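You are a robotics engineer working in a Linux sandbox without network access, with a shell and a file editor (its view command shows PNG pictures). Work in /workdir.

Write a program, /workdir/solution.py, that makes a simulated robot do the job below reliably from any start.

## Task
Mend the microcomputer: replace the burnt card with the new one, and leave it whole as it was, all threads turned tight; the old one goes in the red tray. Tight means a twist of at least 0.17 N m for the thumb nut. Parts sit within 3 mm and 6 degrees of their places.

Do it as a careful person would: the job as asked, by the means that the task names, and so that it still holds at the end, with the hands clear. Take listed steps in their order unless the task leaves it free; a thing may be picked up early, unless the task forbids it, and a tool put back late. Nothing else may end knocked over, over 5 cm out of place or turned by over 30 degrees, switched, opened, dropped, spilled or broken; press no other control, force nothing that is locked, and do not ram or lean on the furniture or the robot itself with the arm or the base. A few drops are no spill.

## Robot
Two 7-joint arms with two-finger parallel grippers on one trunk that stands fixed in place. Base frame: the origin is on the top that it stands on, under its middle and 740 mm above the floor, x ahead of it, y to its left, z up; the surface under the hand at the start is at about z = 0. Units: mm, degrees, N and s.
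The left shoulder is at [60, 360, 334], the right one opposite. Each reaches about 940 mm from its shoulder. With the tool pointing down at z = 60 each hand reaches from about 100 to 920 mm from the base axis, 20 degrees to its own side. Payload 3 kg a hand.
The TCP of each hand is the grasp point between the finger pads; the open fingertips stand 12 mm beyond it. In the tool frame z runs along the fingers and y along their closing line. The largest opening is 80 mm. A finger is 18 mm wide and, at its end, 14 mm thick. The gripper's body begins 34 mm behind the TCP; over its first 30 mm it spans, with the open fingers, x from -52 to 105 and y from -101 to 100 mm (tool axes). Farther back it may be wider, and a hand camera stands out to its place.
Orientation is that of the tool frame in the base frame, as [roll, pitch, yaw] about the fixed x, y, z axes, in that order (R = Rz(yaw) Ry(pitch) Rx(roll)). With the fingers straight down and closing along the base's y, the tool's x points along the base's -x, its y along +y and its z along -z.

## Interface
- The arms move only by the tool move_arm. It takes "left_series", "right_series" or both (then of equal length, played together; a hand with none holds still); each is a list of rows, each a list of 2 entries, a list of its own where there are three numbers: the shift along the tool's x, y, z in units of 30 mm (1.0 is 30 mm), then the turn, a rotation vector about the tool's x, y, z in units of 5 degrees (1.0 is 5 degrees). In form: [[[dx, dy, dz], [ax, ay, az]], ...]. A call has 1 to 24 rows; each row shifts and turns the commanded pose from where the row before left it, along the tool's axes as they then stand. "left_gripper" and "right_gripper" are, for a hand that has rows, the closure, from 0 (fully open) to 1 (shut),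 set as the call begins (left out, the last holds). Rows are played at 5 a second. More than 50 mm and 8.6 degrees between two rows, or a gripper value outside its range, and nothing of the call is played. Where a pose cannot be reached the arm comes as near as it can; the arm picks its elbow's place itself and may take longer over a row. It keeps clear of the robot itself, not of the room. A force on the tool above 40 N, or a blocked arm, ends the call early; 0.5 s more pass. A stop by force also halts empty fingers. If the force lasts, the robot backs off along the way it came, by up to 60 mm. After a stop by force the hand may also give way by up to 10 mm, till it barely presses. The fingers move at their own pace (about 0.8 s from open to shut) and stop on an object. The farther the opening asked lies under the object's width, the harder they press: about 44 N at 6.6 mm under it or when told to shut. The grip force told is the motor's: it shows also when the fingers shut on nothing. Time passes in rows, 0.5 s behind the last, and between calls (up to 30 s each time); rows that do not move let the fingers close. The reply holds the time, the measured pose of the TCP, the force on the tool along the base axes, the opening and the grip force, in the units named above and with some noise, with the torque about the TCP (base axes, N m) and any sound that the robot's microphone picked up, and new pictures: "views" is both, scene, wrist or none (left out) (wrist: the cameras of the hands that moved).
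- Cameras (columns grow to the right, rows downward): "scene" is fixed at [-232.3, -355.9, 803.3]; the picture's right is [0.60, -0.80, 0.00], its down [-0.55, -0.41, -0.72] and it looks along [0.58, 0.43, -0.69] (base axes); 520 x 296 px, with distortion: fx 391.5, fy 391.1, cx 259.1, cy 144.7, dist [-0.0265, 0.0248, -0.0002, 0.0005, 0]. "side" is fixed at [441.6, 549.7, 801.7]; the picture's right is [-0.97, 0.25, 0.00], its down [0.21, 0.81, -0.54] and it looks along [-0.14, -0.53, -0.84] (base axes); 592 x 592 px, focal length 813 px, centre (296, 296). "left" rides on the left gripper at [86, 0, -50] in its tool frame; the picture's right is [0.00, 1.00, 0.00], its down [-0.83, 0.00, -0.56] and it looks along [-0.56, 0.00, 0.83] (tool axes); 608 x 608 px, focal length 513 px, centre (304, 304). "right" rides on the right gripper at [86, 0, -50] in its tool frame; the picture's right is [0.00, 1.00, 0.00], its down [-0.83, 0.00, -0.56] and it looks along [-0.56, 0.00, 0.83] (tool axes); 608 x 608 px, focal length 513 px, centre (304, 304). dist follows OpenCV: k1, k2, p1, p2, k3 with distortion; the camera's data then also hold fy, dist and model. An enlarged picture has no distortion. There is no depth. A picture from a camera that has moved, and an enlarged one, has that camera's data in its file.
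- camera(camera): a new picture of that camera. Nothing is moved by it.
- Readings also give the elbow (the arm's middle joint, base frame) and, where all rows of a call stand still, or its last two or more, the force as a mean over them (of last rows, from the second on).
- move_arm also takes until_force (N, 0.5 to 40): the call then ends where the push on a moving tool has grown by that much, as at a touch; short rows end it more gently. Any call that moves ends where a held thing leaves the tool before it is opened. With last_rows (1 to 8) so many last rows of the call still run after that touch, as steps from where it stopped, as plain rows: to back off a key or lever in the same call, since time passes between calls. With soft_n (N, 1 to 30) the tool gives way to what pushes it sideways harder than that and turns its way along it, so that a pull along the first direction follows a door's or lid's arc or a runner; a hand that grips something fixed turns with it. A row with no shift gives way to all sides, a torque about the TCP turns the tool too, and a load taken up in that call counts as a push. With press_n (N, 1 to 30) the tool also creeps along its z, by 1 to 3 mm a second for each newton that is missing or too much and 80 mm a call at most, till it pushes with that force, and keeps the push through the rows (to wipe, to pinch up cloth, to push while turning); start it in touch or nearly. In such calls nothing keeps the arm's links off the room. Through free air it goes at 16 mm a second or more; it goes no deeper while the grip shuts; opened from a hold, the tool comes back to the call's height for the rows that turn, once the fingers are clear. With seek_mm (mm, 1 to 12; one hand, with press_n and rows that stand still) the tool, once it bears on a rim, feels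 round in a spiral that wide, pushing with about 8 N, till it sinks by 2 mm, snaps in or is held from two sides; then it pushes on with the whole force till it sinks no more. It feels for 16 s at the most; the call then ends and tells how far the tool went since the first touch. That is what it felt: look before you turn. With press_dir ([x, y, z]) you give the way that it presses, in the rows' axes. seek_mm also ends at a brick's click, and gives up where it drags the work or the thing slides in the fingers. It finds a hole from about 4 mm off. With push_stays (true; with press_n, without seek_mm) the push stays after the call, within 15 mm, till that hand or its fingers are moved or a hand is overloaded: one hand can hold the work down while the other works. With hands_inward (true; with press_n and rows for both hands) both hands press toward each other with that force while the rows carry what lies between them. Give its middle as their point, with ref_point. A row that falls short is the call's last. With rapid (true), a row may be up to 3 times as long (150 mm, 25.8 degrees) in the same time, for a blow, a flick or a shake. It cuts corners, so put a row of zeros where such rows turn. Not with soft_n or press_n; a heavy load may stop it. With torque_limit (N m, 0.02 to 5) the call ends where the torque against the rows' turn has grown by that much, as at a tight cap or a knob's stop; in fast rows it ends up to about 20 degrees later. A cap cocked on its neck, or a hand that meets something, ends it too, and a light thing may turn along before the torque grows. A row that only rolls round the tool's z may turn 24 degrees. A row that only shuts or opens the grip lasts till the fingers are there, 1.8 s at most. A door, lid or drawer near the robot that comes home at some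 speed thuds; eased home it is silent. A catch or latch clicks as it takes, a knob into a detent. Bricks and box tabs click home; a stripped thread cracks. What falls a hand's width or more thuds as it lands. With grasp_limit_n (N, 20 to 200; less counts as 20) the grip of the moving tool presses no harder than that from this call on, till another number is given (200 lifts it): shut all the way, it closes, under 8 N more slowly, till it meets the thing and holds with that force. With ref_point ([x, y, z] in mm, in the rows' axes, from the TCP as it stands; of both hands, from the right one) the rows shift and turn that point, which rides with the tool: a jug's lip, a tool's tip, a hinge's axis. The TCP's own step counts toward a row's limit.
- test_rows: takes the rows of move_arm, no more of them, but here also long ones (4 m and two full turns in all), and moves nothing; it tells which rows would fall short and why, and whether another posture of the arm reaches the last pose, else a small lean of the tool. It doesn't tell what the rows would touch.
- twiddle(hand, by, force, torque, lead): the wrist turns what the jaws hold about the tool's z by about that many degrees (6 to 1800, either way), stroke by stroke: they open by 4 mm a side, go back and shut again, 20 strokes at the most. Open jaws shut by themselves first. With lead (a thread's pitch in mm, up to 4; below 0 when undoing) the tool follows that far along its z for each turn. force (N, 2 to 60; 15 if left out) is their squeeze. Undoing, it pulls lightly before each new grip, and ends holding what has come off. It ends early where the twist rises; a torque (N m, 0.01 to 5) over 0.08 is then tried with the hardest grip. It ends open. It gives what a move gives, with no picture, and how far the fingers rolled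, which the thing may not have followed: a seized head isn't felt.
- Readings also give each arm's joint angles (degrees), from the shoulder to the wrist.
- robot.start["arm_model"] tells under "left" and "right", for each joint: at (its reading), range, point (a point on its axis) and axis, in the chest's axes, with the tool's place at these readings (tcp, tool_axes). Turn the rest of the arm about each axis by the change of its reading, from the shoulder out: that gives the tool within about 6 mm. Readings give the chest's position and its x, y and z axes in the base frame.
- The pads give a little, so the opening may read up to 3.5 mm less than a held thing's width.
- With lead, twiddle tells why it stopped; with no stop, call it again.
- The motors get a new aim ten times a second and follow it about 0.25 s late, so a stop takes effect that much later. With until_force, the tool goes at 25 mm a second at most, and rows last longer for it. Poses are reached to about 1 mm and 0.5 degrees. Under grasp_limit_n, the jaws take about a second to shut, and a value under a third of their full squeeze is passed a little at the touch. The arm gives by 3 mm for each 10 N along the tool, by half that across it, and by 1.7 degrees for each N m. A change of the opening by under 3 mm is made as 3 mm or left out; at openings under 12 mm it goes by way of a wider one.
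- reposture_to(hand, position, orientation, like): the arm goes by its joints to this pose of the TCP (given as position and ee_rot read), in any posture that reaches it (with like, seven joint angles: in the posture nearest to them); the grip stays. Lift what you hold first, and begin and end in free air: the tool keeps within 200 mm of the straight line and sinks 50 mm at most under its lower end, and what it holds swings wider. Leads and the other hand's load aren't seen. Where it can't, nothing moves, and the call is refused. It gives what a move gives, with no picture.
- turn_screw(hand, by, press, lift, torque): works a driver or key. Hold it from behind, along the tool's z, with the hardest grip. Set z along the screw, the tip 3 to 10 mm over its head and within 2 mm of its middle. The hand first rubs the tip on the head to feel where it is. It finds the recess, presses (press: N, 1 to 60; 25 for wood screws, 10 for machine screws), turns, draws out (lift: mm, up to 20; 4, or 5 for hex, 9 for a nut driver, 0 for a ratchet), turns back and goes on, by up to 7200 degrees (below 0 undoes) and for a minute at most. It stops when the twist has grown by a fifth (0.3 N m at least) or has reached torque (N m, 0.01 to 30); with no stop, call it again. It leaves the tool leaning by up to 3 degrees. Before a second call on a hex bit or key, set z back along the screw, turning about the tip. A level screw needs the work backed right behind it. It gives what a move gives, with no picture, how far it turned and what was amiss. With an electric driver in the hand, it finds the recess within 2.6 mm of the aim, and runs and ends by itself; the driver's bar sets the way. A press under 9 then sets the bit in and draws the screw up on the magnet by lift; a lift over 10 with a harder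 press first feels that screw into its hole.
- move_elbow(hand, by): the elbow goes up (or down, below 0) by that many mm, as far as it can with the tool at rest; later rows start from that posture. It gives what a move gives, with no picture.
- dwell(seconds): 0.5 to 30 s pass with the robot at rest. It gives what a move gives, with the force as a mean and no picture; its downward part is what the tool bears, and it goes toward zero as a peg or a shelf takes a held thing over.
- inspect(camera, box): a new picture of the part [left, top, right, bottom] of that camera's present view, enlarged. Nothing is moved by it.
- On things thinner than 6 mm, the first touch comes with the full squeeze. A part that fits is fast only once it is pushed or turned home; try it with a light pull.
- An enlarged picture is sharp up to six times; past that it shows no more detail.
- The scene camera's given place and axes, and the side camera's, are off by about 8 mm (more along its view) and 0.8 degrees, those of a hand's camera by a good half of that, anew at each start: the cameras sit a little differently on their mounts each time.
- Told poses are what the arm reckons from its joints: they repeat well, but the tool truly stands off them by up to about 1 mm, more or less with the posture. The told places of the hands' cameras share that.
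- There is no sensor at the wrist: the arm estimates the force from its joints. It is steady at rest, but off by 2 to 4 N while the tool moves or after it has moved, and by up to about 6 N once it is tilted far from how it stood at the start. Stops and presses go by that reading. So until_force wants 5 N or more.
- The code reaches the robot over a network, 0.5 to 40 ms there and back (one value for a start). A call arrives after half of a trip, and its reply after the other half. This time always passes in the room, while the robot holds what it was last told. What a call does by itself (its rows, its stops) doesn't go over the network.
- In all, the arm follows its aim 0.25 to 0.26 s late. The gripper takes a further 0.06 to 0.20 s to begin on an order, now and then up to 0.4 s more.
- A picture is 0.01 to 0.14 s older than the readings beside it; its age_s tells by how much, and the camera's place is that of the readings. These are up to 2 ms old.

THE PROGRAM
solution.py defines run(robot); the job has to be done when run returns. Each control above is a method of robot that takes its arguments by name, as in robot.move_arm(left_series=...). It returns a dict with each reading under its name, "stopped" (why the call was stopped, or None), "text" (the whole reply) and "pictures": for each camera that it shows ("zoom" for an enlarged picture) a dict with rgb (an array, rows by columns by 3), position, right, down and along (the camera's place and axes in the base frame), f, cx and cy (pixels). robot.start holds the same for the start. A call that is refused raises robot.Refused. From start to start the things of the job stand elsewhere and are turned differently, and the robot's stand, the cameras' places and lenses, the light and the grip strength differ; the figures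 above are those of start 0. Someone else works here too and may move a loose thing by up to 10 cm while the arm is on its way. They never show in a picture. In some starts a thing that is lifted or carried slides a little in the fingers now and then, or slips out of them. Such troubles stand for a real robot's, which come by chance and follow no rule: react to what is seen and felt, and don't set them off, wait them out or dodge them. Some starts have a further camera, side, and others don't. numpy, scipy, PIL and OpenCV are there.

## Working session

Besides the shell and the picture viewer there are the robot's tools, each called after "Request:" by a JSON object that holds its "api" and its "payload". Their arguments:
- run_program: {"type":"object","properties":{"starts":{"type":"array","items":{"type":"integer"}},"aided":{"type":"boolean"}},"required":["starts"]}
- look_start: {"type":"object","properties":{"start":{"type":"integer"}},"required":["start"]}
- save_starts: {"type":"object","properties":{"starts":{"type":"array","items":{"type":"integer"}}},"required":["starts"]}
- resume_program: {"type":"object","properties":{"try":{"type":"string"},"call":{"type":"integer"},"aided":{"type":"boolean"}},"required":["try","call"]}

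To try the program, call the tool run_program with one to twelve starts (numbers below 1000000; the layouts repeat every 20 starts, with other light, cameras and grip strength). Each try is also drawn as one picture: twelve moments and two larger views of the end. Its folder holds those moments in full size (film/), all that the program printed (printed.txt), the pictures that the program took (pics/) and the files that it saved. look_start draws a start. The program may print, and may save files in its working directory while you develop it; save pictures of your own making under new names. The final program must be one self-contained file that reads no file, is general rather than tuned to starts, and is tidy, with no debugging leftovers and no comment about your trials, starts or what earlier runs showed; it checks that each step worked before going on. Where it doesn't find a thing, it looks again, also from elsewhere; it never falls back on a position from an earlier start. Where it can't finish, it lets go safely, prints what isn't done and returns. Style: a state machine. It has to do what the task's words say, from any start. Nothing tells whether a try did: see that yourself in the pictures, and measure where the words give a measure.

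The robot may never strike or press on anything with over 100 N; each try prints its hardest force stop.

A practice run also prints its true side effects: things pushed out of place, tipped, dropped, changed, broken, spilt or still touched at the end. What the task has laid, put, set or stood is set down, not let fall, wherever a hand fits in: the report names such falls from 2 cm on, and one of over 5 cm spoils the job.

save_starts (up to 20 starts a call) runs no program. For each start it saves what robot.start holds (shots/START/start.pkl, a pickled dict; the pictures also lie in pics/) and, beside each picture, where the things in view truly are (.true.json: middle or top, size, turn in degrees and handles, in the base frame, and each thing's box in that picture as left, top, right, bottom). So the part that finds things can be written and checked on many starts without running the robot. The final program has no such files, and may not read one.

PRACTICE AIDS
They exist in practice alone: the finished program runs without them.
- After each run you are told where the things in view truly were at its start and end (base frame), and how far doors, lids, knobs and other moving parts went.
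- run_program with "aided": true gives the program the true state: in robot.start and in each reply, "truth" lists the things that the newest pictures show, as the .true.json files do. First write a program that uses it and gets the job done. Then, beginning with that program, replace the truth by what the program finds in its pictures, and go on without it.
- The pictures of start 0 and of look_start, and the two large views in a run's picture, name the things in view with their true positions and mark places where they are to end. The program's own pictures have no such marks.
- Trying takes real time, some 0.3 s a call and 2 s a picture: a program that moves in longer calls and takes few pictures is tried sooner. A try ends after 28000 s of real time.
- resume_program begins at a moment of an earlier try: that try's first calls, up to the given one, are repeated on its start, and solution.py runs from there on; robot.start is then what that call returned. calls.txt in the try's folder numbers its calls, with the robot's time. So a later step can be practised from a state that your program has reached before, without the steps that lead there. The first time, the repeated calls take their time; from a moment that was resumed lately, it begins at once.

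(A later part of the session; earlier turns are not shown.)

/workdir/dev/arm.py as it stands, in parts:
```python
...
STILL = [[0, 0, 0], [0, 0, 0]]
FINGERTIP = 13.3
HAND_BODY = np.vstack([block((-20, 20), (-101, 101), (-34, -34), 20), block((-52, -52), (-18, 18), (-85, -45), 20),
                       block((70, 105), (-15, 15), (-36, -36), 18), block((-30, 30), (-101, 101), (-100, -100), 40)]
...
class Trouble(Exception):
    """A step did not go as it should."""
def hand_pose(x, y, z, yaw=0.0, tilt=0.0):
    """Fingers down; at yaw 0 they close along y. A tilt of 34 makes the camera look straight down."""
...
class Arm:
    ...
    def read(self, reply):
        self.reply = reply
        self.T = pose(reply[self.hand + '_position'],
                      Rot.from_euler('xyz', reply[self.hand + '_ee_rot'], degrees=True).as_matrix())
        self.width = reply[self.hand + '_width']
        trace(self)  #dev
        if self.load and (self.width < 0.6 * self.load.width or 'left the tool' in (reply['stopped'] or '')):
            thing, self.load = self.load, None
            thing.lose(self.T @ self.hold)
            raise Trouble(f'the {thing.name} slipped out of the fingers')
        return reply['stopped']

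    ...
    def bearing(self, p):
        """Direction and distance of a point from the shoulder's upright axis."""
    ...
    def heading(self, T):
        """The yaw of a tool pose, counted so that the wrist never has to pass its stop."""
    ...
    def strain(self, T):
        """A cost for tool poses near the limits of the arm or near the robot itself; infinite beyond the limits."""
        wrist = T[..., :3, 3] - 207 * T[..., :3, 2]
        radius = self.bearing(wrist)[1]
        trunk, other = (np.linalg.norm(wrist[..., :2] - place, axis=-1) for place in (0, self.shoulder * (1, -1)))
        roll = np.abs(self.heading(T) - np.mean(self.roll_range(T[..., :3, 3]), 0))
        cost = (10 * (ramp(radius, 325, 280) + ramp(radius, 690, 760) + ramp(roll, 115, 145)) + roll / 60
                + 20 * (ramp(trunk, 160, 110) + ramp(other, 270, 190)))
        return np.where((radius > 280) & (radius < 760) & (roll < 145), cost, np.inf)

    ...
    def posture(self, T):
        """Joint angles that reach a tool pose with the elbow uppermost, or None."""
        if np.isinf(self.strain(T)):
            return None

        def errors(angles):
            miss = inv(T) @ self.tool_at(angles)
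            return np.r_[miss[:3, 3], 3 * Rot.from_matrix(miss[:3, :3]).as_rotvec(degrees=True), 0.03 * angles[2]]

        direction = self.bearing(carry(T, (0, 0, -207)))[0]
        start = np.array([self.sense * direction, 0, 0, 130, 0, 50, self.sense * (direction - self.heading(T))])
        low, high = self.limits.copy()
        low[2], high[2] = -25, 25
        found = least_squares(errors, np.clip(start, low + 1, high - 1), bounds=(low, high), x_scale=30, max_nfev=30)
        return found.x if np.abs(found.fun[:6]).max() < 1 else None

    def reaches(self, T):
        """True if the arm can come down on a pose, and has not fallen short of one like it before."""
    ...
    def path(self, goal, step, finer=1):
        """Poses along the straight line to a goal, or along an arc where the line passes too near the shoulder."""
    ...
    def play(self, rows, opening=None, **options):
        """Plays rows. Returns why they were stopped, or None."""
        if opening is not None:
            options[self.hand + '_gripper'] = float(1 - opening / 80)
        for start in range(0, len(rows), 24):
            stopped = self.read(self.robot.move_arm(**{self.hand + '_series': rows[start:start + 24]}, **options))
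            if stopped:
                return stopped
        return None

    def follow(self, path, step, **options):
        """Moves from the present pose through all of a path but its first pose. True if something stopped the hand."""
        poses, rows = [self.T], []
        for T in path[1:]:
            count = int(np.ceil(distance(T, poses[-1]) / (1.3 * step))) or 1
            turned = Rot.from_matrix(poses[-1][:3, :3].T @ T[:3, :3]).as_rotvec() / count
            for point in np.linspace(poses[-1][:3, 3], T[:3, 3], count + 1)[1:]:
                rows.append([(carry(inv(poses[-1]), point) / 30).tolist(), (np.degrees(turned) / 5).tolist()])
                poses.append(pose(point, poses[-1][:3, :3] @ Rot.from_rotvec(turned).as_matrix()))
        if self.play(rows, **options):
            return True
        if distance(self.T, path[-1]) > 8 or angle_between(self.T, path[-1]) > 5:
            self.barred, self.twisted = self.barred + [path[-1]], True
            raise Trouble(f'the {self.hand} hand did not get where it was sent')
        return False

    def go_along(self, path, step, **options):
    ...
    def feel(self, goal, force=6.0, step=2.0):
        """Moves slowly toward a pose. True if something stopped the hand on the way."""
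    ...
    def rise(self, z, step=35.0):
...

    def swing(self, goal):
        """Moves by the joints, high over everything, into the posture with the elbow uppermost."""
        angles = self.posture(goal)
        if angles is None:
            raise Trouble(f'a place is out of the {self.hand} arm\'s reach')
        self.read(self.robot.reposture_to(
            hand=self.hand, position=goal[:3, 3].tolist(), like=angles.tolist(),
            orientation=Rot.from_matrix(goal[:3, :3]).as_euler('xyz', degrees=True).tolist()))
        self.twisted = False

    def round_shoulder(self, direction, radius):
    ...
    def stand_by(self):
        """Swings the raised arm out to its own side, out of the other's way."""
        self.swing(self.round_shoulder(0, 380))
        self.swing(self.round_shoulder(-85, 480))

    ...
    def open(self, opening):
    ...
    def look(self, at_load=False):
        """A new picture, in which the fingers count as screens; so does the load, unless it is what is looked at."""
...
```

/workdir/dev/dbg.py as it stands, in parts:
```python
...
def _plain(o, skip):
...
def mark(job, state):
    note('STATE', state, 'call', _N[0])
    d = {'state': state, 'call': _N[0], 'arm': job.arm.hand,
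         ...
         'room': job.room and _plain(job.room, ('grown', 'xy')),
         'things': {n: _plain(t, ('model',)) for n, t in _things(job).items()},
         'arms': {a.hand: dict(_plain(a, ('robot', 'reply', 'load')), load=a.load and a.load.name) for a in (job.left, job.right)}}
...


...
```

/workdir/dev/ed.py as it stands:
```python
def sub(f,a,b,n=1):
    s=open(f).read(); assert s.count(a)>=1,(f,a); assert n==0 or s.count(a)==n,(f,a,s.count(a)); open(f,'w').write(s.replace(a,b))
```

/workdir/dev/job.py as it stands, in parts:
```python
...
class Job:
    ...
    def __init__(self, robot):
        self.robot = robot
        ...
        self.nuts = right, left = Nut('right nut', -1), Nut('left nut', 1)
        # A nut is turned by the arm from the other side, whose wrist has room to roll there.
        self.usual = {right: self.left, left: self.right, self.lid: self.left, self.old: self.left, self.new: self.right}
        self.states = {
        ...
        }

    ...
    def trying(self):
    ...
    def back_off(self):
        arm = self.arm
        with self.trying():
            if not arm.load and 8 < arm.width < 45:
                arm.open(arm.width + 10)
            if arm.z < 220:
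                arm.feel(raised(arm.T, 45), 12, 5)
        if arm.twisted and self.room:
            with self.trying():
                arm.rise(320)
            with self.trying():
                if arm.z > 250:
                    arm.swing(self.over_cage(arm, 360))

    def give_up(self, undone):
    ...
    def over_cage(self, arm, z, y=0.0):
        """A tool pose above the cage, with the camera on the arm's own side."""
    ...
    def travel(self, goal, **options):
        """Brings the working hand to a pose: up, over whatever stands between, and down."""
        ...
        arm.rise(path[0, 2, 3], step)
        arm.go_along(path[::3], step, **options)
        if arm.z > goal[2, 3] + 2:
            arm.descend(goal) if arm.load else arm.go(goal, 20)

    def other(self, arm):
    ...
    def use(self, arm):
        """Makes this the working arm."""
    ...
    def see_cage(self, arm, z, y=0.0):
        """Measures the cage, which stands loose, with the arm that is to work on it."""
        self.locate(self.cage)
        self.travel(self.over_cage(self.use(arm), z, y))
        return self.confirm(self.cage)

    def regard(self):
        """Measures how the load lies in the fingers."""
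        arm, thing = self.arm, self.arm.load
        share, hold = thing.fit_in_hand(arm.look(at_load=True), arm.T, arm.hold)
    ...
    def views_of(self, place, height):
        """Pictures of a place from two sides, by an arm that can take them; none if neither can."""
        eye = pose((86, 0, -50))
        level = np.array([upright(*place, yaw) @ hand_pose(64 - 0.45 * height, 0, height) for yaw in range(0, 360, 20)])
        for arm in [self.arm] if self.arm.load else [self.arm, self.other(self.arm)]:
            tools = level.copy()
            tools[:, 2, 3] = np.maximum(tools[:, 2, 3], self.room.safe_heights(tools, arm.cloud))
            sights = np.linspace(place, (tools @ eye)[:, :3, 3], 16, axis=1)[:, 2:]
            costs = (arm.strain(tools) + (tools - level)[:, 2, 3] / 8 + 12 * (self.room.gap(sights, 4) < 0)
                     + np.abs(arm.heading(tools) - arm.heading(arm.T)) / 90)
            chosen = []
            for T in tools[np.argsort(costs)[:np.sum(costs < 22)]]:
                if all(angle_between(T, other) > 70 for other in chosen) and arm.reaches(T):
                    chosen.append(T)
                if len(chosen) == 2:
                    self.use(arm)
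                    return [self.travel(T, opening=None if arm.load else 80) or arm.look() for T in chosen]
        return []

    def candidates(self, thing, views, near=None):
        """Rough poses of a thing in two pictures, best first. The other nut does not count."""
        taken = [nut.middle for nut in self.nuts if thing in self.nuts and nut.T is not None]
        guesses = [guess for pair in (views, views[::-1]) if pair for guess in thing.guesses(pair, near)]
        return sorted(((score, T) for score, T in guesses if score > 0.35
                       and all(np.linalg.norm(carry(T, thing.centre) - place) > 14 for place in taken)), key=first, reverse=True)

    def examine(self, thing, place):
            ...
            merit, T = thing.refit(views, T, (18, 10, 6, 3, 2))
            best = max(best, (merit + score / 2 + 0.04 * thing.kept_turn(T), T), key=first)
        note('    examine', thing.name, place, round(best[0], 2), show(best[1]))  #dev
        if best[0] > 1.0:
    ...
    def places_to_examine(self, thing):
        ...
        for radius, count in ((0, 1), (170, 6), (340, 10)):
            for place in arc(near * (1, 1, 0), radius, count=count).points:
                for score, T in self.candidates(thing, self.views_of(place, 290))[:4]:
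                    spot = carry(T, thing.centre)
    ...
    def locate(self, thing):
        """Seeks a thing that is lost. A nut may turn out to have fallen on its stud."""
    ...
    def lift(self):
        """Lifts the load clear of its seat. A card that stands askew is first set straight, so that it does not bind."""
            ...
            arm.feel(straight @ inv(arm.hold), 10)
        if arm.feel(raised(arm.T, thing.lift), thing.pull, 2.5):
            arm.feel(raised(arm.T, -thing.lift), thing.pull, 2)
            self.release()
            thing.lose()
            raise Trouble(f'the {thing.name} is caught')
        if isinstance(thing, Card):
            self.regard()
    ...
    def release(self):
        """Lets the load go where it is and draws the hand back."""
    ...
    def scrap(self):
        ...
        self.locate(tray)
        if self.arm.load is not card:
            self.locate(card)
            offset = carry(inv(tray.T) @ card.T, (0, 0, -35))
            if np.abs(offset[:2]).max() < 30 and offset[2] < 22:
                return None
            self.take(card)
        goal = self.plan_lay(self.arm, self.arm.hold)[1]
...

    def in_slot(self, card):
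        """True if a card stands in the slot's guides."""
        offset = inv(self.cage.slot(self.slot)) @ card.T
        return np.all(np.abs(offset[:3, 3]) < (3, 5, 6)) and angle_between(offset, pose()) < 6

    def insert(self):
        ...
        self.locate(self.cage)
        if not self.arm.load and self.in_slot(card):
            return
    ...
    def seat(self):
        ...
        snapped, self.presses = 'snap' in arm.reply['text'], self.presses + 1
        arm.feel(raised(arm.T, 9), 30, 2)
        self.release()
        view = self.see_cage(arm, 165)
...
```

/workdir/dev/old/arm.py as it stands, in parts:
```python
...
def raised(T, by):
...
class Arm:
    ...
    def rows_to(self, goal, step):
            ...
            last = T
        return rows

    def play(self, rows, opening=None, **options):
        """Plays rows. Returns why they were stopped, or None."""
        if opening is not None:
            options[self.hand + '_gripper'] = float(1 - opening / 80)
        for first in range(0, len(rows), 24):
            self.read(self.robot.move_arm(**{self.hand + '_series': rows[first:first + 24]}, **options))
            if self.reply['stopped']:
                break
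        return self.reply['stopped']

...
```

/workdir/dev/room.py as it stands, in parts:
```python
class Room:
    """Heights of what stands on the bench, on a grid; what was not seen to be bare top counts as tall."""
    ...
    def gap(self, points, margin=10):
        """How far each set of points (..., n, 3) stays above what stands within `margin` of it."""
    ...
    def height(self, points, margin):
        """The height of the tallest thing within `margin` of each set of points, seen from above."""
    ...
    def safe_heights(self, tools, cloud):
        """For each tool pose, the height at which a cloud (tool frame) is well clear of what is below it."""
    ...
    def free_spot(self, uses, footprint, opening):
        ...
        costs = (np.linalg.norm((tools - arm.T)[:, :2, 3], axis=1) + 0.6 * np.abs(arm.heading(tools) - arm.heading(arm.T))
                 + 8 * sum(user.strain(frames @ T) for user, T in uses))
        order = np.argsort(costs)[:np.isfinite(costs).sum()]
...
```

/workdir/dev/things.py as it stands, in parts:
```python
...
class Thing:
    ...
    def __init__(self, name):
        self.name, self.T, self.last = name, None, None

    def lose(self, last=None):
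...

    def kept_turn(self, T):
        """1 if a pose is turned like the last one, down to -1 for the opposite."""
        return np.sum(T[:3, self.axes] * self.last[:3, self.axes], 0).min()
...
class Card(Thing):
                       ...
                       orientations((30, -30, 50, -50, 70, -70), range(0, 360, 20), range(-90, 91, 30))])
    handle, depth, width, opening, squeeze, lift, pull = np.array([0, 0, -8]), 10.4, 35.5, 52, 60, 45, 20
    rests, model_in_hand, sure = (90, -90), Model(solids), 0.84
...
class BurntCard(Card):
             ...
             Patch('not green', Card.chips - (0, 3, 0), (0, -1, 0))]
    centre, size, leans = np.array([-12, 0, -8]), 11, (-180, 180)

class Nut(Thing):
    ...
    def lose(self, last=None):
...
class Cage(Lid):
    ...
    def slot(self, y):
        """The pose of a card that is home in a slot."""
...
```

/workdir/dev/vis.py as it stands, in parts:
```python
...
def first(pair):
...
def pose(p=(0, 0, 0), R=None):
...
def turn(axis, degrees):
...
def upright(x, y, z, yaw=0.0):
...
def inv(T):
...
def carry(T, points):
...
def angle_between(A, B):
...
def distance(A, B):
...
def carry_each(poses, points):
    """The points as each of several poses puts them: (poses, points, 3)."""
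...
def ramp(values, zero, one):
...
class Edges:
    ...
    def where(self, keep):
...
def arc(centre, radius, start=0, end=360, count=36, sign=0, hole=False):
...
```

View /tmp/m.png

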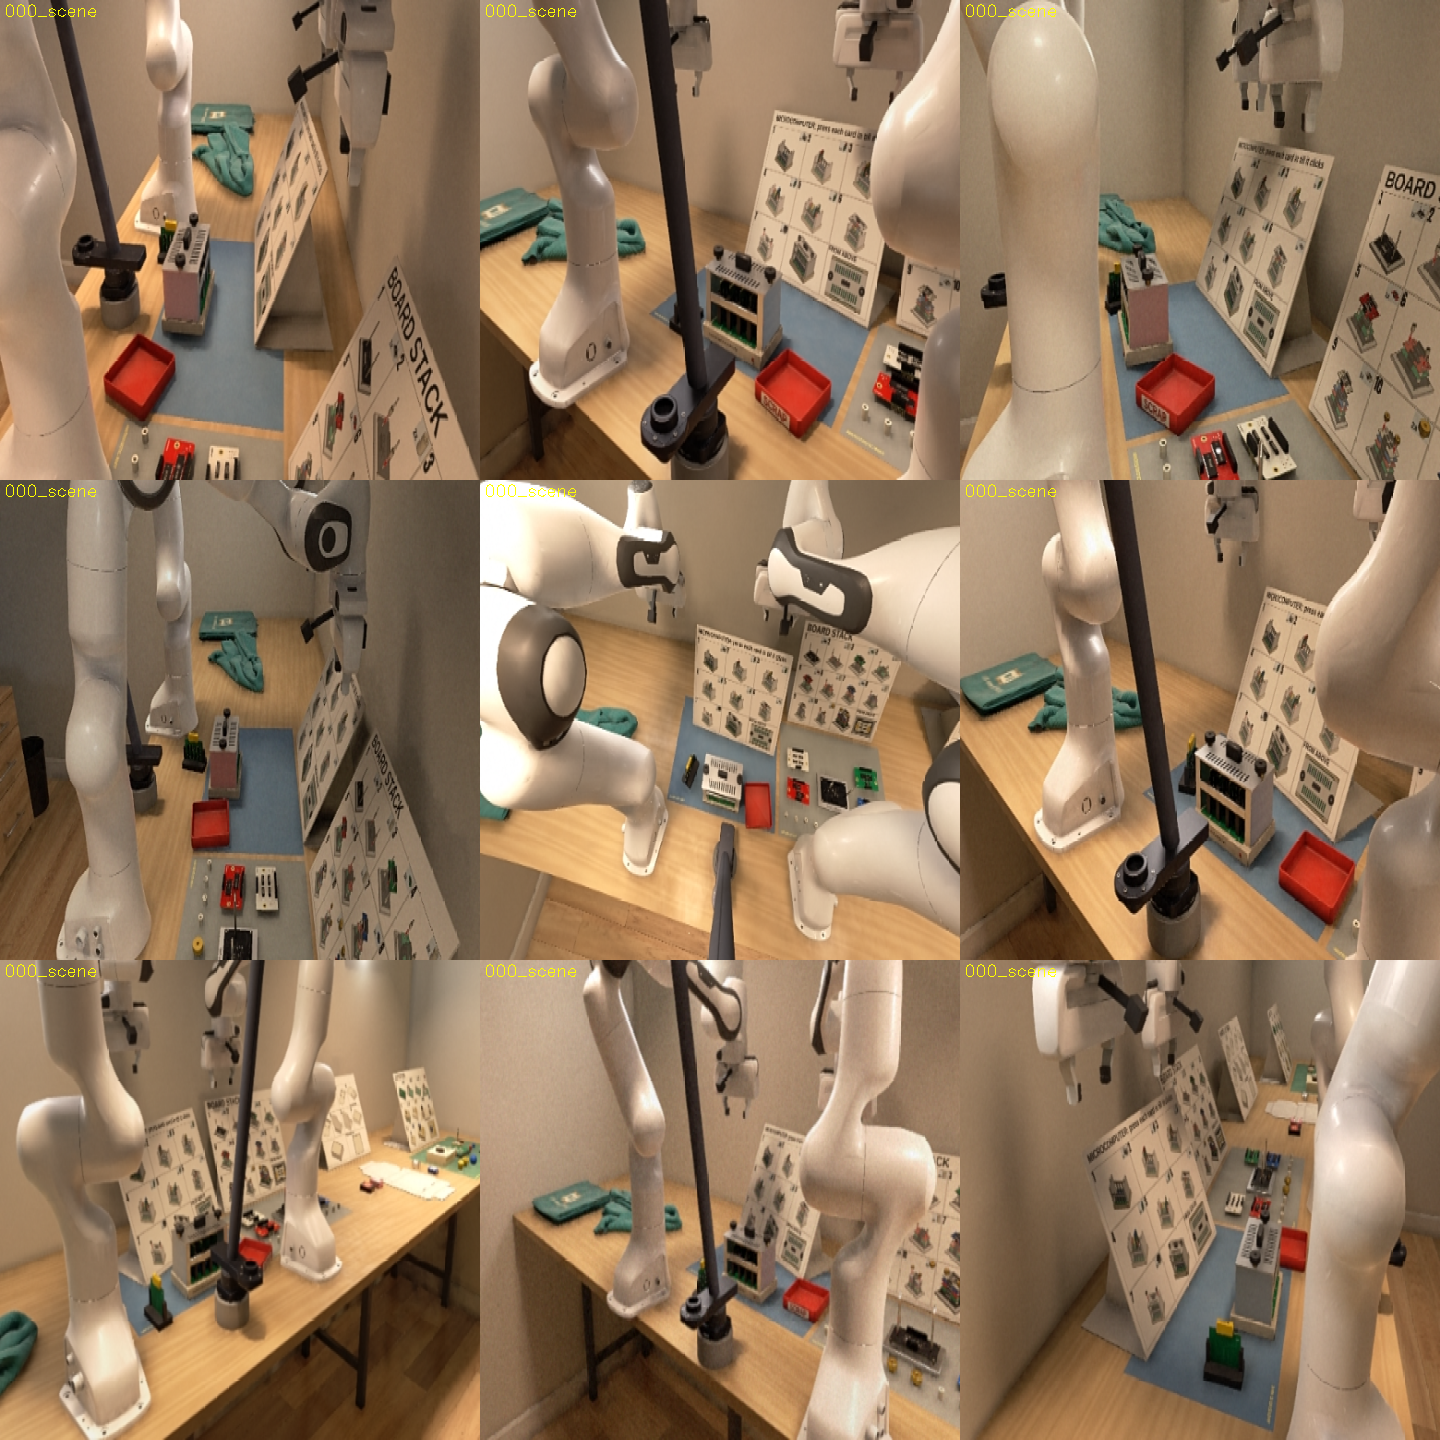

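```bash
cd /workdir/dev; cp -r arm.py job.py things.py room.py old/ 2>/dev/null; python - <<'EOF'
from ed import sub
# ---- arm
sub('arm.py', """        radius = self.bearing(wrist)[1]
""", """        radius = self.bearing(wrist)[1]
        outward = np.degrees(np.arcsin(np.sum(T[..., :2, 2] * (wrist[..., :2] - self.shoulder), -1) / radius))
        bend = (radius - 330) / 9 + (wrist[..., 2] - 207) / 7 - outward
""")
sub('arm.py', """                + 20 * (ramp(trunk, 160, 110) + ramp(other, 270, 190)))
        return np.where((radius > 280) & (radius < 760) & (roll < 145), cost, np.inf)""",
"""                + 20 * (ramp(trunk, 160, 110) + ramp(other, 270, 170) + ramp(bend, 10, -25)))
        return np.where((radius > 280) & (radius < 760) & (roll < 145) & (bend > -28), cost, np.inf)""")
sub('arm.py', """        low[2], high[2] = -25, 25
""", """        low[[2, 4, 5]], high[[2, 4]] = (-25, -75, -28), (25, 75)
""")
sub('arm.py', """            if stopped:
                return stopped
        return None

    def follow(self, path, step, **options):
        \"\"\"Moves from the present pose through all of a path but its first pose. True if something stopped the hand.\"\"\"
        poses, rows = [self.T], []
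        for T in path[1:]:
            count = int(np.ceil(distance(T, poses[-1]) / (1.3 * step))) or 1
""", """            if stopped or 'out of reach' in self.reply['text']:
                return stopped
        return None

    def rows(self, path, step):
        \"\"\"The rows that lead from the present pose through all of a path but its first pose.\"\"\"
        poses, rows = [self.T], []
        for T in path[1:]:
            count = int(np.ceil(max(distance(T, poses[-1]) / (1.3 * step), angle_between(T, poses[-1]) / 8.55))) or 1
""")
sub('arm.py', """        if self.play(rows, **options):
            return True
        if distance(self.T, path[-1]) > 8 or angle_between(self.T, path[-1]) > 5:
            self.barred, self.twisted = self.barred + [path[-1]], True
""", """        return rows

    def follow(self, path, step, **options):
        \"\"\"Moves along a path. True if something stopped the hand; where the arm falls short, it goes back.\"\"\"
        if self.play(self.rows(path, step), **options):
            return True
        if distance(self.T, path[-1]) > 8 or angle_between(self.T, path[-1]) > 5:
            self.barred, self.twisted = self.barred + [path[-1]], True
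            reached = np.argmin([distance(self.T, T) + angle_between(self.T, T) for T in path])
            self.play(self.rows(path[reached::-1], step), until_force=9)
""")
sub('arm.py', """    def swing(self, goal):
""", """    def raise_elbow(self):
        \"\"\"Brings the elbow uppermost again if it has sagged to one side.\"\"\"
        toward_wrist = self.bearing(carry(self.T, (0, 0, -207)))[0]
        toward_elbow, radius = self.bearing(self.reply[self.hand + '_elbow'])
        if radius * abs(np.sin(np.radians(toward_elbow - toward_wrist))) > 90:
            self.read(self.robot.move_elbow(hand=self.hand, by=300))

    def swing(self, goal):
""")
sub('arm.py', "self.swing(self.round_shoulder(-85, 480))", "self.swing(self.round_shoulder(-85, 590))")
sub('arm.py', """        self.width = reply[self.hand + '_width']
""", """        self.width, self.force = reply[self.hand + '_width'], reply[self.hand + '_wrist_force']
""")
# ---- things
sub('things.py', """        self.name, self.T, self.last = name, None, None
""", """        self.name, self.T, self.last, self.twin = name, None, None, None
""")
sub('things.py', """    def kept_turn(self, T):
""", """    def is_twin(self, T):
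        \"\"\"True if a pose is that of the other thing of its kind.\"\"\"
        return bool(self.twin) and self.twin.last is not None and (
            np.linalg.norm(carry(T - self.twin.last, self.handle)) < 0.6 * self.width)

    def kept_turn(self, T):
""")
sub('things.py', "np.array([0, 0, -8]), 10.4, 35.5, 52, 60, 45, 20", "np.array([0, 0, -8]), 10.4, 35.5, 52, 60, 45, 11")
sub('things.py', "    centre, size, leans = np.array([-12, 0, -8]), 11, (-180, 180)", "    centre, size, leans, pull = np.array([-12, 0, -8]), 11, (-180, 180), 20")
# ---- room
sub('room.py', """                 + 8 * sum(user.strain(frames @ T) for user, T in uses))""",
"""                 + 8 * sum(user.strain(frames @ T) for user, T in uses) + 100 * (self.height(frames[:, None, :3, 3], 120) > 200))""")
# ---- job
sub('job.py', """        # A nut is turned""", """        self.old.twin, self.new.twin, right.twin, left.twin = self.new, self.old, left, right
        # A nut is turned""")
sub('job.py', """        arm = self.arm
        with self.trying():
            if not arm.load and 8 < arm.width < 45:
                arm.open(arm.width + 10)
            if arm.z < 220:
                arm.feel(raised(arm.T, 45), 12, 5)
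        if arm.twisted and self.room:
            with self.trying():
                arm.rise(320)
            with self.trying():
                if arm.z > 250:
                    arm.swing(self.over_cage(arm, 360))
""", """        \"\"\"Gets the hand free after trouble, and the arm into a good posture.\"\"\"
        arm = self.arm
        with self.trying():
            if not arm.load and 8 < arm.width < 45:
                arm.open(arm.width + 10)
            if arm.z < 170:
                self.lift() if arm.load else arm.feel(raised(arm.T, 45), 12, 5)
        if arm.twisted and self.room:
            with self.trying():
                arm.raise_elbow()
                self.travel(self.over_cage(arm, 280))
            with self.trying():
                if arm.z > 210:
                    arm.swing(self.over_cage(arm, 300))
""")
sub('job.py', """        arm.go_along(path[::3], step, **options)
""", """        arm.go_along(path[::3], step, **options)
        arm.raise_elbow()
""")
sub('job.py', """        eye = pose((86, 0, -50))
        level = np.array([upright(*place, yaw) @ hand_pose(64 - 0.45 * height, 0, height) for yaw in range(0, 360, 20)])
        for arm in [self.arm] if self.arm.load else [self.arm, self.other(self.arm)]:
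            tools = level.copy()
            tools[:, 2, 3] = np.maximum(tools[:, 2, 3], self.room.safe_heights(tools, arm.cloud))
            sights = np.linspace(place, (tools @ eye)[:, :3, 3], 16, axis=1)[:, 2:]
            costs = (arm.strain(tools) + (tools - level)[:, 2, 3] / 8 + 12 * (self.room.gap(sights, 4) < 0)
                     + np.abs(arm.heading(tools) - arm.heading(arm.T)) / 90)
            chosen = []
            for T in tools[np.argsort(costs)[:np.sum(costs < 22)]]:
                if all(angle_between(T, other) > 70 for other in chosen) and arm.reaches(T):
                    chosen.append(T)
                if len(chosen) == 2:
                    self.use(arm)
                    return [self.travel(T, opening=None if arm.load else 80) or arm.look() for T in chosen]
        return []

    def candidates(self, thing, views, near=None):
        \"\"\"Rough poses of a thing in two pictures, best first. The other nut does not count.\"\"\"
        taken = [nut.middle for nut in self.nuts if thing in self.nuts and nut.T is not None]
        guesses = [guess for pair in (views, views[::-1]) if pair for guess in thing.guesses(pair, near)]
        return sorted(((score, T) for score, T in guesses if score > 0.35
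                       and all(np.linalg.norm(carry(T, thing.centre) - place) > 14 for place in taken)), key=first, reverse=True)
""", """        wanted = np.array([upright(*place, yaw) @ pose(R=turn('y', tilt)) @ hand_pose(64 - 0.45 * height, 0, height)
                           for yaw in range(0, 360, 20) for tilt in (0, -15, 20, 40)])
        for arm in [self.arm] if self.arm.load else [self.arm, self.other(self.arm)]:
            tools = wanted.copy()
            tools[:, 2, 3] = np.maximum(tools[:, 2, 3], self.room.safe_heights(tools, arm.cloud))
            eyes = carry_each(tools, EYE[None])[:, 0]
            sights = (eyes - place) / np.linalg.norm(eyes - place, axis=1)[:, None]
            hidden = self.room.gap(np.linspace(place, eyes, 16, axis=1)[:, 2:], 4) < 0
            costs = (arm.strain(tools) + (tools - wanted)[:, 2, 3] / 8 + 12 * hidden + 5 * np.arccos(-tools[:, 2, 2].clip(-1, 1))
                     + np.abs(arm.heading(tools) - arm.heading(arm.T)) / 90)
            chosen = []
            for k in np.argsort(costs)[:np.sum(costs < 22)]:
                if np.all(sights[chosen] @ sights[k] < 0.9) and arm.reaches(tools[k]):
                    chosen.append(k)
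                if len(chosen) == 2:
                    self.use(arm)
                    return [self.travel(T, opening=None if arm.load else 80) or arm.look() for T in tools[chosen]]
        return []

    def candidates(self, thing, views, near=None):
        \"\"\"Rough poses of a thing in two pictures, best first.\"\"\"
        guesses = [guess for pair in (views, views[::-1]) if pair for guess in thing.guesses(pair, near)]
        return sorted(((score, T) for score, T in guesses if score > 0.35 and not thing.is_twin(T)), key=first, reverse=True)
""")
sub('job.py', """            best = max(best, (merit + score / 2 + 0.04 * thing.kept_turn(T), T), key=first)
""", """            if not thing.is_twin(T):
                best = max(best, (merit + score / 2 + 0.04 * thing.kept_turn(T), T), key=first)
""")
sub('job.py', """            for place in arc(near * (1, 1, 0), radius, count=count).points:
""", """            places = arc(near * (1, 1, 0), radius, count=count).points
            for place in places[self.room.height(places[:, None], 0) < Room.WALL]:
""")
sub('job.py', """        if arm.feel(raised(arm.T, thing.lift), thing.pull, 2.5):
            arm.feel(raised(arm.T, -thing.lift), thing.pull, 2)
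            self.release()
            thing.lose()
            raise Trouble(f'the {thing.name} is caught')
""", """        start = arm.T
        if arm.feel(raised(start, thing.lift), thing.pull, 2.5) or arm.force[2] < -11:
            if arm.feel(raised(start, -3), min(thing.pull, 12), 2):
                self.release()
                thing.lose()
            raise Trouble(f'the {thing.name} is caught')
""")
sub('job.py', """    def in_slot(self, card):
        \"\"\"True if a card stands in the slot's guides.\"\"\"
        offset = inv(self.cage.slot(self.slot)) @ card.T
""", """    def in_slot(self, T):
        \"\"\"True if a card at this pose stands in the slot's guides.\"\"\"
        offset = inv(self.cage.slot(self.slot)) @ T
""")
sub('job.py', "if not self.arm.load and self.in_slot(card):", "if not self.arm.load and self.in_slot(card.T):")
sub('job.py', """        if self.arm.load is not card:
            self.locate(card)
            if not self.in_slot(card):
                return 'put the new card in its slot'
            self.see_cage(self.right, 165)
""", """        self.locate(self.cage)
        self.locate(card)
        if not self.in_slot(self.arm.T @ self.arm.hold if self.arm.load else card.T):
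            return 'put the new card in its slot'
        if not self.arm.load:
            self.see_cage(self.right, 165)
""")
sub('job.py', """        arm.feel(raised(arm.T, 9), 30, 2)
""", """        arm.play(arm.rows([arm.T, raised(arm.T, 9)], 3))
""")
sub('arm.py', "FINGERTIP = 13.3\n", "FINGERTIP, EYE = 13.3, np.array([86, 0, -50])\n")
sub('dbg.py', "_plain(t, ('model',))", "_plain(t, ('model', 'twin'))")
EOF
grep -n "def spread" -A3 room.py; python build.py
```

```text
47:    def spread(self, heights, margin):
48-        size = 2 * round(margin / self.CELL) + 1
49-        return cv2.dilate(heights, cv2.getStructuringElement(cv2.MORPH_ELLIPSE, (size, size)))
50-
1881 lines
```

Request:
{"api": "run_program", "payload": {"starts": [42,47,61,55,56,49], "aided": true}}

```text
start 42: the program ran to its end; ended at 884 s after 535 calls; force stops 0; side effects: none; picture: runs/017_start42/film.png
truly, at the start (base frame, mm): cage lid middle [280.0, 90.0, 115.0], turned -90.0 degrees; processor card middle [280.0, 132.0, 66.0], turned -90.0 degrees; new card middle [241.0, 236.0, 41.0], turned -92.0 degrees; program card middle [280.0, 76.0, 66.0], turned -90.0 degrees; serial card middle [280.0, 48.0, 66.0], turned -90.0 degrees; thumb nut middle [280.0, 162.0, 114.0], turned -90.0 degrees; thumb nut middle [280.0, 18.0, 114.0], turned -90.0 degrees; burnt card middle [280.0, 104.0, 66.0], turned -90.0 degrees; red tray top [213.0, -75.0, 4.0], turned 79.0 degrees; leaflet middle [616.0, 37.0, 133.0], turned -100.0 degrees; leaflet middle [640.0, -420.0, 133.0], turned -90.0 degrees; card stand middle [241.0, 237.0, 22.0], turned -92.0 degrees; white rig board middle [423.0, -260.0, 11.0], turned -88.0 degrees
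truly, at the end (base frame, mm): cage lid middle [279.0, 91.0, 115.0], turned -92.0 degrees; processor card middle [280.0, 134.0, 66.0], turned -92.0 degrees; new card middle [279.0, 106.0, 66.0], turned -92.0 degrees; program card middle [278.0, 78.0, 66.0], turned -92.0 degrees; serial card middle [277.0, 50.0, 66.0], turned -92.0 degrees; thumb nut middle [281.0, 164.0, 114.0], turned 92.0 degrees; thumb nut middle [276.0, 20.0, 114.0], turned -124.0 degrees; burnt card middle [200.0, -81.0, 7.0], turned -148.0 degrees; red tray top [213.0, -75.0, 4.0], turned 79.0 degrees; white kit box left side middle [159.0, -1032.0, 2.0], turned to 0.0 degrees (shut 90.0, open 0.0); white kit box left front ear middle [61.0, -1032.0, 2.0], turned to -0.0 degrees (shut 90.0, open 0.0); pink chip case middle [267.0, -954.0, 10.0], turned -95.0 degrees; black cartridge middle [270.0, -876.0, 9.0], turned -84.0 degrees; white kit box left back ear middle [254.0, -1032.0, 2.0], turned to 0.0 degrees (shut 90.0, open 0.0); white kit box middle [159.0, -1140.0, 2.0], turned -90.0 degrees; white kit box front wall middle [63.0, -1140.0, 2.0], turned to -0.0 degrees (shut 90.0, open 0.0)
truly, parts that move: white kit box front wall turns from 90 (shut) to 0 (open) degrees: -0 at the start, -0 to -0 on the way, -0 at the end; white kit box left side turns from 90 (shut) to 0 (open) degrees: 0 at the start, 0 to 0 on the way, 0 at the end; white kit box left front ear turns from 90 (shut) to 0 (open) degrees: -0 at the start, -0 to -0 on the way, -0 at the end; white kit box left back ear turns from 90 (shut) to 0 (open) degrees: 0 at the start, 0 to 0 on the way, 0 at the end
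put the lid on: the lid does not go over the studs
The microcomputer is mended.

start 47: the program ran to its end; ended at 758 s after 443 calls; force stops 0; side effects: none; picture: runs/017_start47/film.png
truly, at the start (base frame, mm): cage lid middle [280.0, 90.0, 115.0], turned -90.0 degrees; processor card middle [280.0, 132.0, 66.0], turned -90.0 degrees; new card middle [156.0, 141.0, 41.0], turned -102.0 degrees; program card middle [280.0, 76.0, 66.0], turned -90.0 degrees; serial card middle [280.0, 48.0, 66.0], turned -90.0 degrees; thumb nut middle [280.0, 162.0, 114.0], turned -90.0 degrees; thumb nut middle [280.0, 18.0, 114.0], turned -90.0 degrees; burnt card middle [280.0, 104.0, 66.0], turned -90.0 degrees; red tray top [249.0, -94.0, 4.0], turned 98.0 degrees; leaflet middle [637.0, 73.0, 133.0], turned -92.0 degrees; white rig board middle [423.0, -260.0, 11.0], turned -88.0 degrees; red rig board middle [333.0, -260.0, 11.0], turned -93.0 degrees; red tray middle [249.0, -94.0, 13.0], turned -82.0 degrees; nylon spacer middle [261.0, -207.0, 8.0], turned -90.0 degrees; leaflet middle [640.0, -420.0, 133.0], turned -90.0 degrees; card cage middle [280.0, 90.0, 58.0], turned -90.0 degrees
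truly, at the end (base frame, mm): cage lid middle [278.0, 90.0, 115.0], turned -92.0 degrees; processor card middle [280.0, 132.0, 66.0], turned -92.0 degrees; new card middle [279.0, 104.0, 66.0], turned -92.0 degrees; program card middle [278.0, 76.0, 66.0], turned -92.0 degrees; serial card middle [277.0, 48.0, 66.0], turned -92.0 degrees; thumb nut middle [281.0, 162.0, 114.0], turned 154.0 degrees; thumb nut middle [276.0, 18.0, 114.0], turned -84.0 degrees; burnt card middle [258.0, -108.0, 7.0], turned -60.0 degrees; red tray top [249.0, -94.0, 4.0], turned 98.0 degrees; white kit box left side middle [159.0, -1032.0, 2.0], turned to 0.0 degrees (shut 90.0, open 0.0); white kit box left front ear middle [61.0, -1032.0, 2.0], turned to -0.0 degrees (shut 90.0, open 0.0); pink chip case middle [267.0, -954.0, 10.0], turned -95.0 degrees; black cartridge middle [270.0, -876.0, 9.0], turned -84.0 degrees; white kit box left back ear middle [254.0, -1032.0, 2.0], turned to 0.0 degrees (shut 90.0, open 0.0); white kit box middle [159.0, -1140.0, 2.0], turned -90.0 degrees; white kit box front wall middle [63.0, -1140.0, 2.0], turned to -0.0 degrees (shut 90.0, open 0.0)
truly, parts that move: white kit box left side turns from 90 (shut) to 0 (open) degrees: 0 at the start, 0 to 0 on the way, 0 at the end; white kit box left front ear turns from 90 (shut) to 0 (open) degrees: -0 at the start, -0 to -0 on the way, -0 at the end; white kit box left back ear turns from 90 (shut) to 0 (open) degrees: 0 at the start, 0 to 0 on the way, 0 at the end; white kit box front wall turns from 90 (shut) to 0 (open) degrees: -0 at the start, -0 to -0 on the way, -0 at the end
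lay the burnt card in the tray: the red tray is not where it was
The microcomputer is mended.

start 61: the program ran to its end; ended at 943 s after 523 calls; force stops 0; side effects: none; picture: runs/017_start61/film.png
truly, at the start (base frame, mm): cage lid middle [180.0, 40.0, 115.0], turned -90.0 degrees; processor card middle [180.0, 82.0, 66.0], turned -90.0 degrees; new card middle [89.0, 186.0, 41.0], turned -96.0 degrees; program card middle [180.0, 26.0, 66.0], turned -90.0 degrees; serial card middle [180.0, -2.0, 66.0], turned -90.0 degrees; thumb nut middle [180.0, 112.0, 114.0], turned -90.0 degrees; thumb nut middle [180.0, -32.0, 114.0], turned -90.0 degrees; burnt card middle [180.0, 54.0, 66.0], turned -90.0 degrees; red tray top [114.0, -157.0, 4.0], turned 69.0 degrees; leaflet middle [444.0, 163.0, 133.0], turned -86.0 degrees; leaflet middle [540.0, -470.0, 133.0], turned -90.0 degrees; white rig board middle [323.0, -310.0, 11.0], turned -88.0 degrees
truly, at the end (base frame, mm): cage lid middle [188.0, 48.0, 115.0], turned -84.0 degrees; processor card middle [184.0, 89.0, 66.0], turned -84.0 degrees; new card middle [187.0, 61.0, 66.0], turned -84.0 degrees; program card middle [190.0, 33.0, 66.0], turned -84.0 degrees; serial card middle [193.0, 5.0, 66.0], turned -84.0 degrees; thumb nut middle [181.0, 119.0, 114.0], turned -38.0 degrees; thumb nut middle [196.0, -24.0, 114.0], turned 25.0 degrees; burnt card middle [106.0, -167.0, 7.0], turned -130.0 degrees; red tray top [114.0, -157.0, 4.0], turned 69.0 degrees; black cartridge middle [170.0, -926.0, 9.0], turned -84.0 degrees; pink chip case middle [167.0, -1004.0, 10.0], turned -95.0 degrees; white kit box left back ear middle [153.0, -1082.0, 2.0], turned to 0.0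 degrees (shut 90.0, open 0.0); white kit box left side middle [58.0, -1082.0, 2.0], turned to 0.0 degrees (shut 90.0, open 0.0); teal t-shirt middle [205.0, 740.0, 24.0], its own corners (two of the hem, then the upper outer ends) [[221.0, 731.0, 28.0], [13.0, 774.0, 2.0], [135.0, 842.0, 1.0], [216.0, 838.0, 69.0]], the middle of its top edge [137.0, 893.0, 24.0], 21% lying open; white kit box left lid wing middle [247.0, -1092.0, 2.0], turned to 0.0 degrees (shut 90.0, open 0.0); white kit box left front ear middle [-40.0, -1082.0, 2.0], turned to -0.0 degrees (shut 90.0, open 0.0)
truly, parts that move: white kit box left side turns from 90 (shut) to 0 (open) degrees: 0 at the start, 0 to 0 on the way, 0 at the end; white kit box left lid wing turns from 90 (shut) to 0 (open) degrees: 0 at the start, 0 to 0 on the way, 0 at the end; white kit box left front ear turns from 90 (shut) to 0 (open) degrees: -0 at the start, -0 to -0 on the way, -0 at the end; white kit box left back ear turns from 90 (shut) to 0 (open) degrees: 0 at the start, 0 to 0 on the way, 0 at the end
lay the burnt card in the tray: something was in the way of the burnt card
put the new card in its slot: the right hand did not get where it was sent
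put the new card in its slot: the cage is not where it was
put the new card in its slot: the new card slipped out of the fingers
put the new card in its slot: the left hand did not get where it was sent
The microcomputer is mended.

start 55: the program ran to its end; ended at 833 s after 479 calls; force stops 0; side effects: none; picture: runs/017_start55/film.png
truly, at the start (base frame, mm): cage lid middle [180.0, -10.0, 115.0], turned -90.0 degrees; processor card middle [180.0, 32.0, 66.0], turned -90.0 degrees; new card middle [128.0, 171.0, 41.0], turned -86.0 degrees; program card middle [180.0, -24.0, 66.0], turned -90.0 degrees; serial card middle [180.0, -52.0, 66.0], turned -90.0 degrees; thumb nut middle [180.0, 62.0, 114.0], turned -90.0 degrees; thumb nut middle [180.0, -82.0, 114.0], turned -90.0 degrees; burnt card middle [180.0, 4.0, 66.0], turned -90.0 degrees; red tray top [140.0, -199.0, 4.0], turned 114.0 degrees; leaflet middle [417.0, -26.0, 133.0], turned -72.0 degrees; leaflet middle [540.0, -520.0, 133.0], turned -90.0 degrees; white rig board middle [323.0, -360.0, 11.0], turned -88.0 degrees; red rig board middle [233.0, -360.0, 11.0], turned -93.0 degrees; rig base middle [255.0, -520.0, 48.0], turned -90.0 degrees
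truly, at the end (base frame, mm): cage lid middle [178.0, -12.0, 115.0], turned -92.0 degrees; processor card middle [179.0, 30.0, 66.0], turned -92.0 degrees; new card middle [179.0, 2.0, 66.0], turned -92.0 degrees; program card middle [178.0, -26.0, 66.0], turned -92.0 degrees; serial card middle [177.0, -54.0, 66.0], turned -92.0 degrees; thumb nut middle [180.0, 60.0, 114.0], turned 142.0 degrees; thumb nut middle [176.0, -84.0, 114.0], turned -165.0 degrees; burnt card middle [148.0, -216.0, 7.0], turned -63.0 degrees; red tray top [141.0, -200.0, 4.0], turned 114.0 degrees; black cartridge middle [170.0, -976.0, 9.0], turned -84.0 degrees; pink chip case middle [167.0, -1054.0, 10.0], turned -95.0 degrees; white kit box left back ear middle [153.0, -1132.0, 2.0], turned to 0.0 degrees (shut 90.0, open 0.0); white kit box left side middle [58.0, -1132.0, 2.0], turned to 0.0 degrees (shut 90.0, open 0.0)
truly, parts that move: white kit box left back ear turns from 90 (shut) to 0 (open) degrees: 0 at the start, 0 to 0 on the way, 0 at the end; white kit box left side turns from 90 (shut) to 0 (open) degrees: 0 at the start, 0 to 0 on the way, 0 at the end
lay the burnt card in the tray: the left hand did not get where it was sent
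lay the burnt card in the tray: the burnt card is not where it was
lay the burnt card in the tray: the left hand did not get where it was sent
put the new card in its slot: the right hand did not get where it was sent
The microcomputer is mended.

start 56: the program ran to its end; ended at 673 s after 387 calls; force stops 0; side effects: none; picture: runs/017_start56/film.png
truly, at the start (base frame, mm): cage lid middle [280.0, 90.0, 115.0], turned -90.0 degrees; processor card middle [280.0, 132.0, 66.0], turned -90.0 degrees; new card middle [152.0, 185.0, 41.0], turned -81.0 degrees; program card middle [280.0, 76.0, 66.0], turned -90.0 degrees; serial card middle [280.0, 48.0, 66.0], turned -90.0 degrees; thumb nut middle [280.0, 162.0, 114.0], turned -90.0 degrees; thumb nut middle [280.0, 18.0, 114.0], turned -90.0 degrees; burnt card middle [280.0, 104.0, 66.0], turned -90.0 degrees; red tray top [326.0, -106.0, 4.0], turned 92.0 degrees; leaflet middle [574.0, 127.0, 133.0], turned -108.0 degrees; red tray middle [326.0, -106.0, 13.0], turned -88.0 degrees; white rig board middle [423.0, -260.0, 11.0], turned -88.0 degrees; card cage middle [280.0, 90.0, 58.0], turned -90.0 degrees; nylon spacer middle [261.0, -207.0, 8.0], turned -90.0 degrees
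truly, at the end (base frame, mm): cage lid middle [280.0, 90.0, 115.0], turned -90.0 degrees; processor card middle [280.0, 132.0, 66.0], turned -90.0 degrees; new card middle [152.0, 185.0, 41.0], turned -81.0 degrees; program card middle [280.0, 76.0, 66.0], turned -90.0 degrees; serial card middle [280.0, 48.0, 66.0], turned -90.0 degrees; thumb nut middle [280.0, 162.0, 114.0], turned -90.0 degrees; thumb nut middle [280.0, 18.0, 114.0], turned -90.0 degrees; burnt card middle [280.0, 104.0, 66.0], turned -90.0 degrees; red tray top [326.0, -106.0, 4.0], turned 92.0 degrees; white kit box left side middle [159.0, -1032.0, 2.0], turned to 0.0 degrees (shut 90.0, open 0.0); white kit box left front ear middle [61.0, -1032.0, 2.0], turned to -0.0 degrees (shut 90.0, open 0.0); pink chip case middle [267.0, -954.0, 10.0], turned -95.0 degrees; black cartridge middle [270.0, -876.0, 9.0], turned -84.0 degrees; white kit box left back ear middle [254.0, -1032.0, 2.0], turned to 0.0 degrees (shut 90.0, open 0.0); white kit box front wall middle [63.0, -1140.0, 2.0], turned to -0.0 degrees (shut 90.0, open 0.0); white kit box middle [159.0, -1140.0, 2.0], turned -90.0 degrees
truly, parts that move: white kit box left side turns from 90 (shut) to 0 (open) degrees: 0 at the start, 0 to 0 on the way, 0 at the end; white kit box left front ear turns from 90 (shut) to 0 (open) degrees: -0 at the start, -0 to -0 on the way, -0 at the end; white kit box left back ear turns from 90 (shut) to 0 (open) degrees: 0 at the start, 0 to 0 on the way, 0 at the end; white kit box front wall turns from 90 (shut) to 0 (open) degrees: -0 at the start, -0 to -0 on the way, -0 at the end
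undo the right nut: the cage is not where it was
undo the right nut: the cage is not where it was
undo the right nut: the right hand did not get where it was sent
undo the right nut: the cage is not where it was
undo the right nut: the right hand did not get where it was sent
undo the right nut: the cage is not where it was
undo the right nut: the right hand did not get where it was sent
undo the right nut: the cage is not where it was
undo the right nut: the left hand did not get where it was sent
Not done: undo the right nut; put the right nut aside; undo the left nut; put the left nut aside; put the lid aside; pull the burnt card; lay the burnt card in the tray; put the new card in its slot; press the new card home; put the lid on; set the right nut on its stud; tighten the right nut; set the left nut on its stud; tighten the left nut; take the hands away

start 49: the program ran to its end; ended at 705 s after 417 calls; force stops 0; side effects: none; picture: runs/017_start49/film.png
truly, at the start (base frame, mm): cage lid middle [180.0, 40.0, 115.0], turned -90.0 degrees; processor card middle [180.0, 82.0, 66.0], turned -90.0 degrees; new card middle [198.0, 198.0, 41.0], turned -109.0 degrees; program card middle [180.0, 26.0, 66.0], turned -90.0 degrees; serial card middle [180.0, -2.0, 66.0], turned -90.0 degrees; thumb nut middle [180.0, 112.0, 114.0], turned -90.0 degrees; thumb nut middle [180.0, -32.0, 114.0], turned -90.0 degrees; burnt card middle [180.0, 54.0, 66.0], turned -90.0 degrees; red tray top [161.0, -127.0, 4.0], turned 100.0 degrees; leaflet middle [426.0, 9.0, 133.0], turned -94.0 degrees; card stand middle [198.0, 198.0, 22.0], turned -109.0 degrees; white rig board middle [323.0, -310.0, 11.0], turned -88.0 degrees
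truly, at the end (base frame, mm): cage lid middle [181.0, 39.0, 115.0], turned -90.0 degrees; processor card middle [181.0, 82.0, 66.0], turned -90.0 degrees; new card middle [181.0, 54.0, 66.0], turned -90.0 degrees; program card middle [181.0, 26.0, 66.0], turned -90.0 degrees; serial card middle [180.0, -2.0, 66.0], turned -90.0 degrees; thumb nut middle [181.0, 112.0, 114.0], turned -159.0 degrees; thumb nut middle [180.0, -32.0, 114.0], turned 82.0 degrees; burnt card middle [165.0, -146.0, 7.0], turned -79.0 degrees; red tray top [161.0, -127.0, 4.0], turned 100.0 degrees; black cartridge middle [170.0, -926.0, 9.0], turned -84.0 degrees; pink chip case middle [167.0, -1004.0, 10.0], turned -95.0 degrees; white kit box left back ear middle [154.0, -1082.0, 2.0], turned to 0.0 degrees (shut 90.0, open 0.0); white kit box left side middle [59.0, -1082.0, 2.0], turned to 0.0 degrees (shut 90.0, open 0.0); teal t-shirt middle [205.0, 740.0, 24.0], its own corners (two of the hem, then the upper outer ends) [[220.0, 731.0, 28.0], [13.0, 774.0, 2.0], [135.0, 842.0, 1.0], [215.0, 838.0, 69.0]], the middle of its top edge [137.0, 893.0, 24.0], 21% lying open; white kit box left lid wing middle [248.0, -1092.0, 2.0], turned to 0.0 degrees (shut 90.0, open 0.0); white kit box left front ear middle [-39.0, -1082.0, 2.0], turned to -0.0 degrees (shut 90.0, open 0.0)
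truly, parts that move: white kit box left back ear turns from 90 (shut) to 0 (open) degrees: 0 at the start, 0 to 0 on the way, 0 at the end; white kit box left side turns from 90 (shut) to 0 (open) degrees: 0 at the start, 0 to 0 on the way, 0 at the end; white kit box left lid wing turns from 90 (shut) to 0 (open) degrees: 0 at the start, 0 to 0 on the way, 0 at the end; white kit box left front ear turns from 90 (shut) to 0 (open) degrees: -0 at the start, -0 to -0 on the way, -0 at the end
The microcomputer is mended.
```

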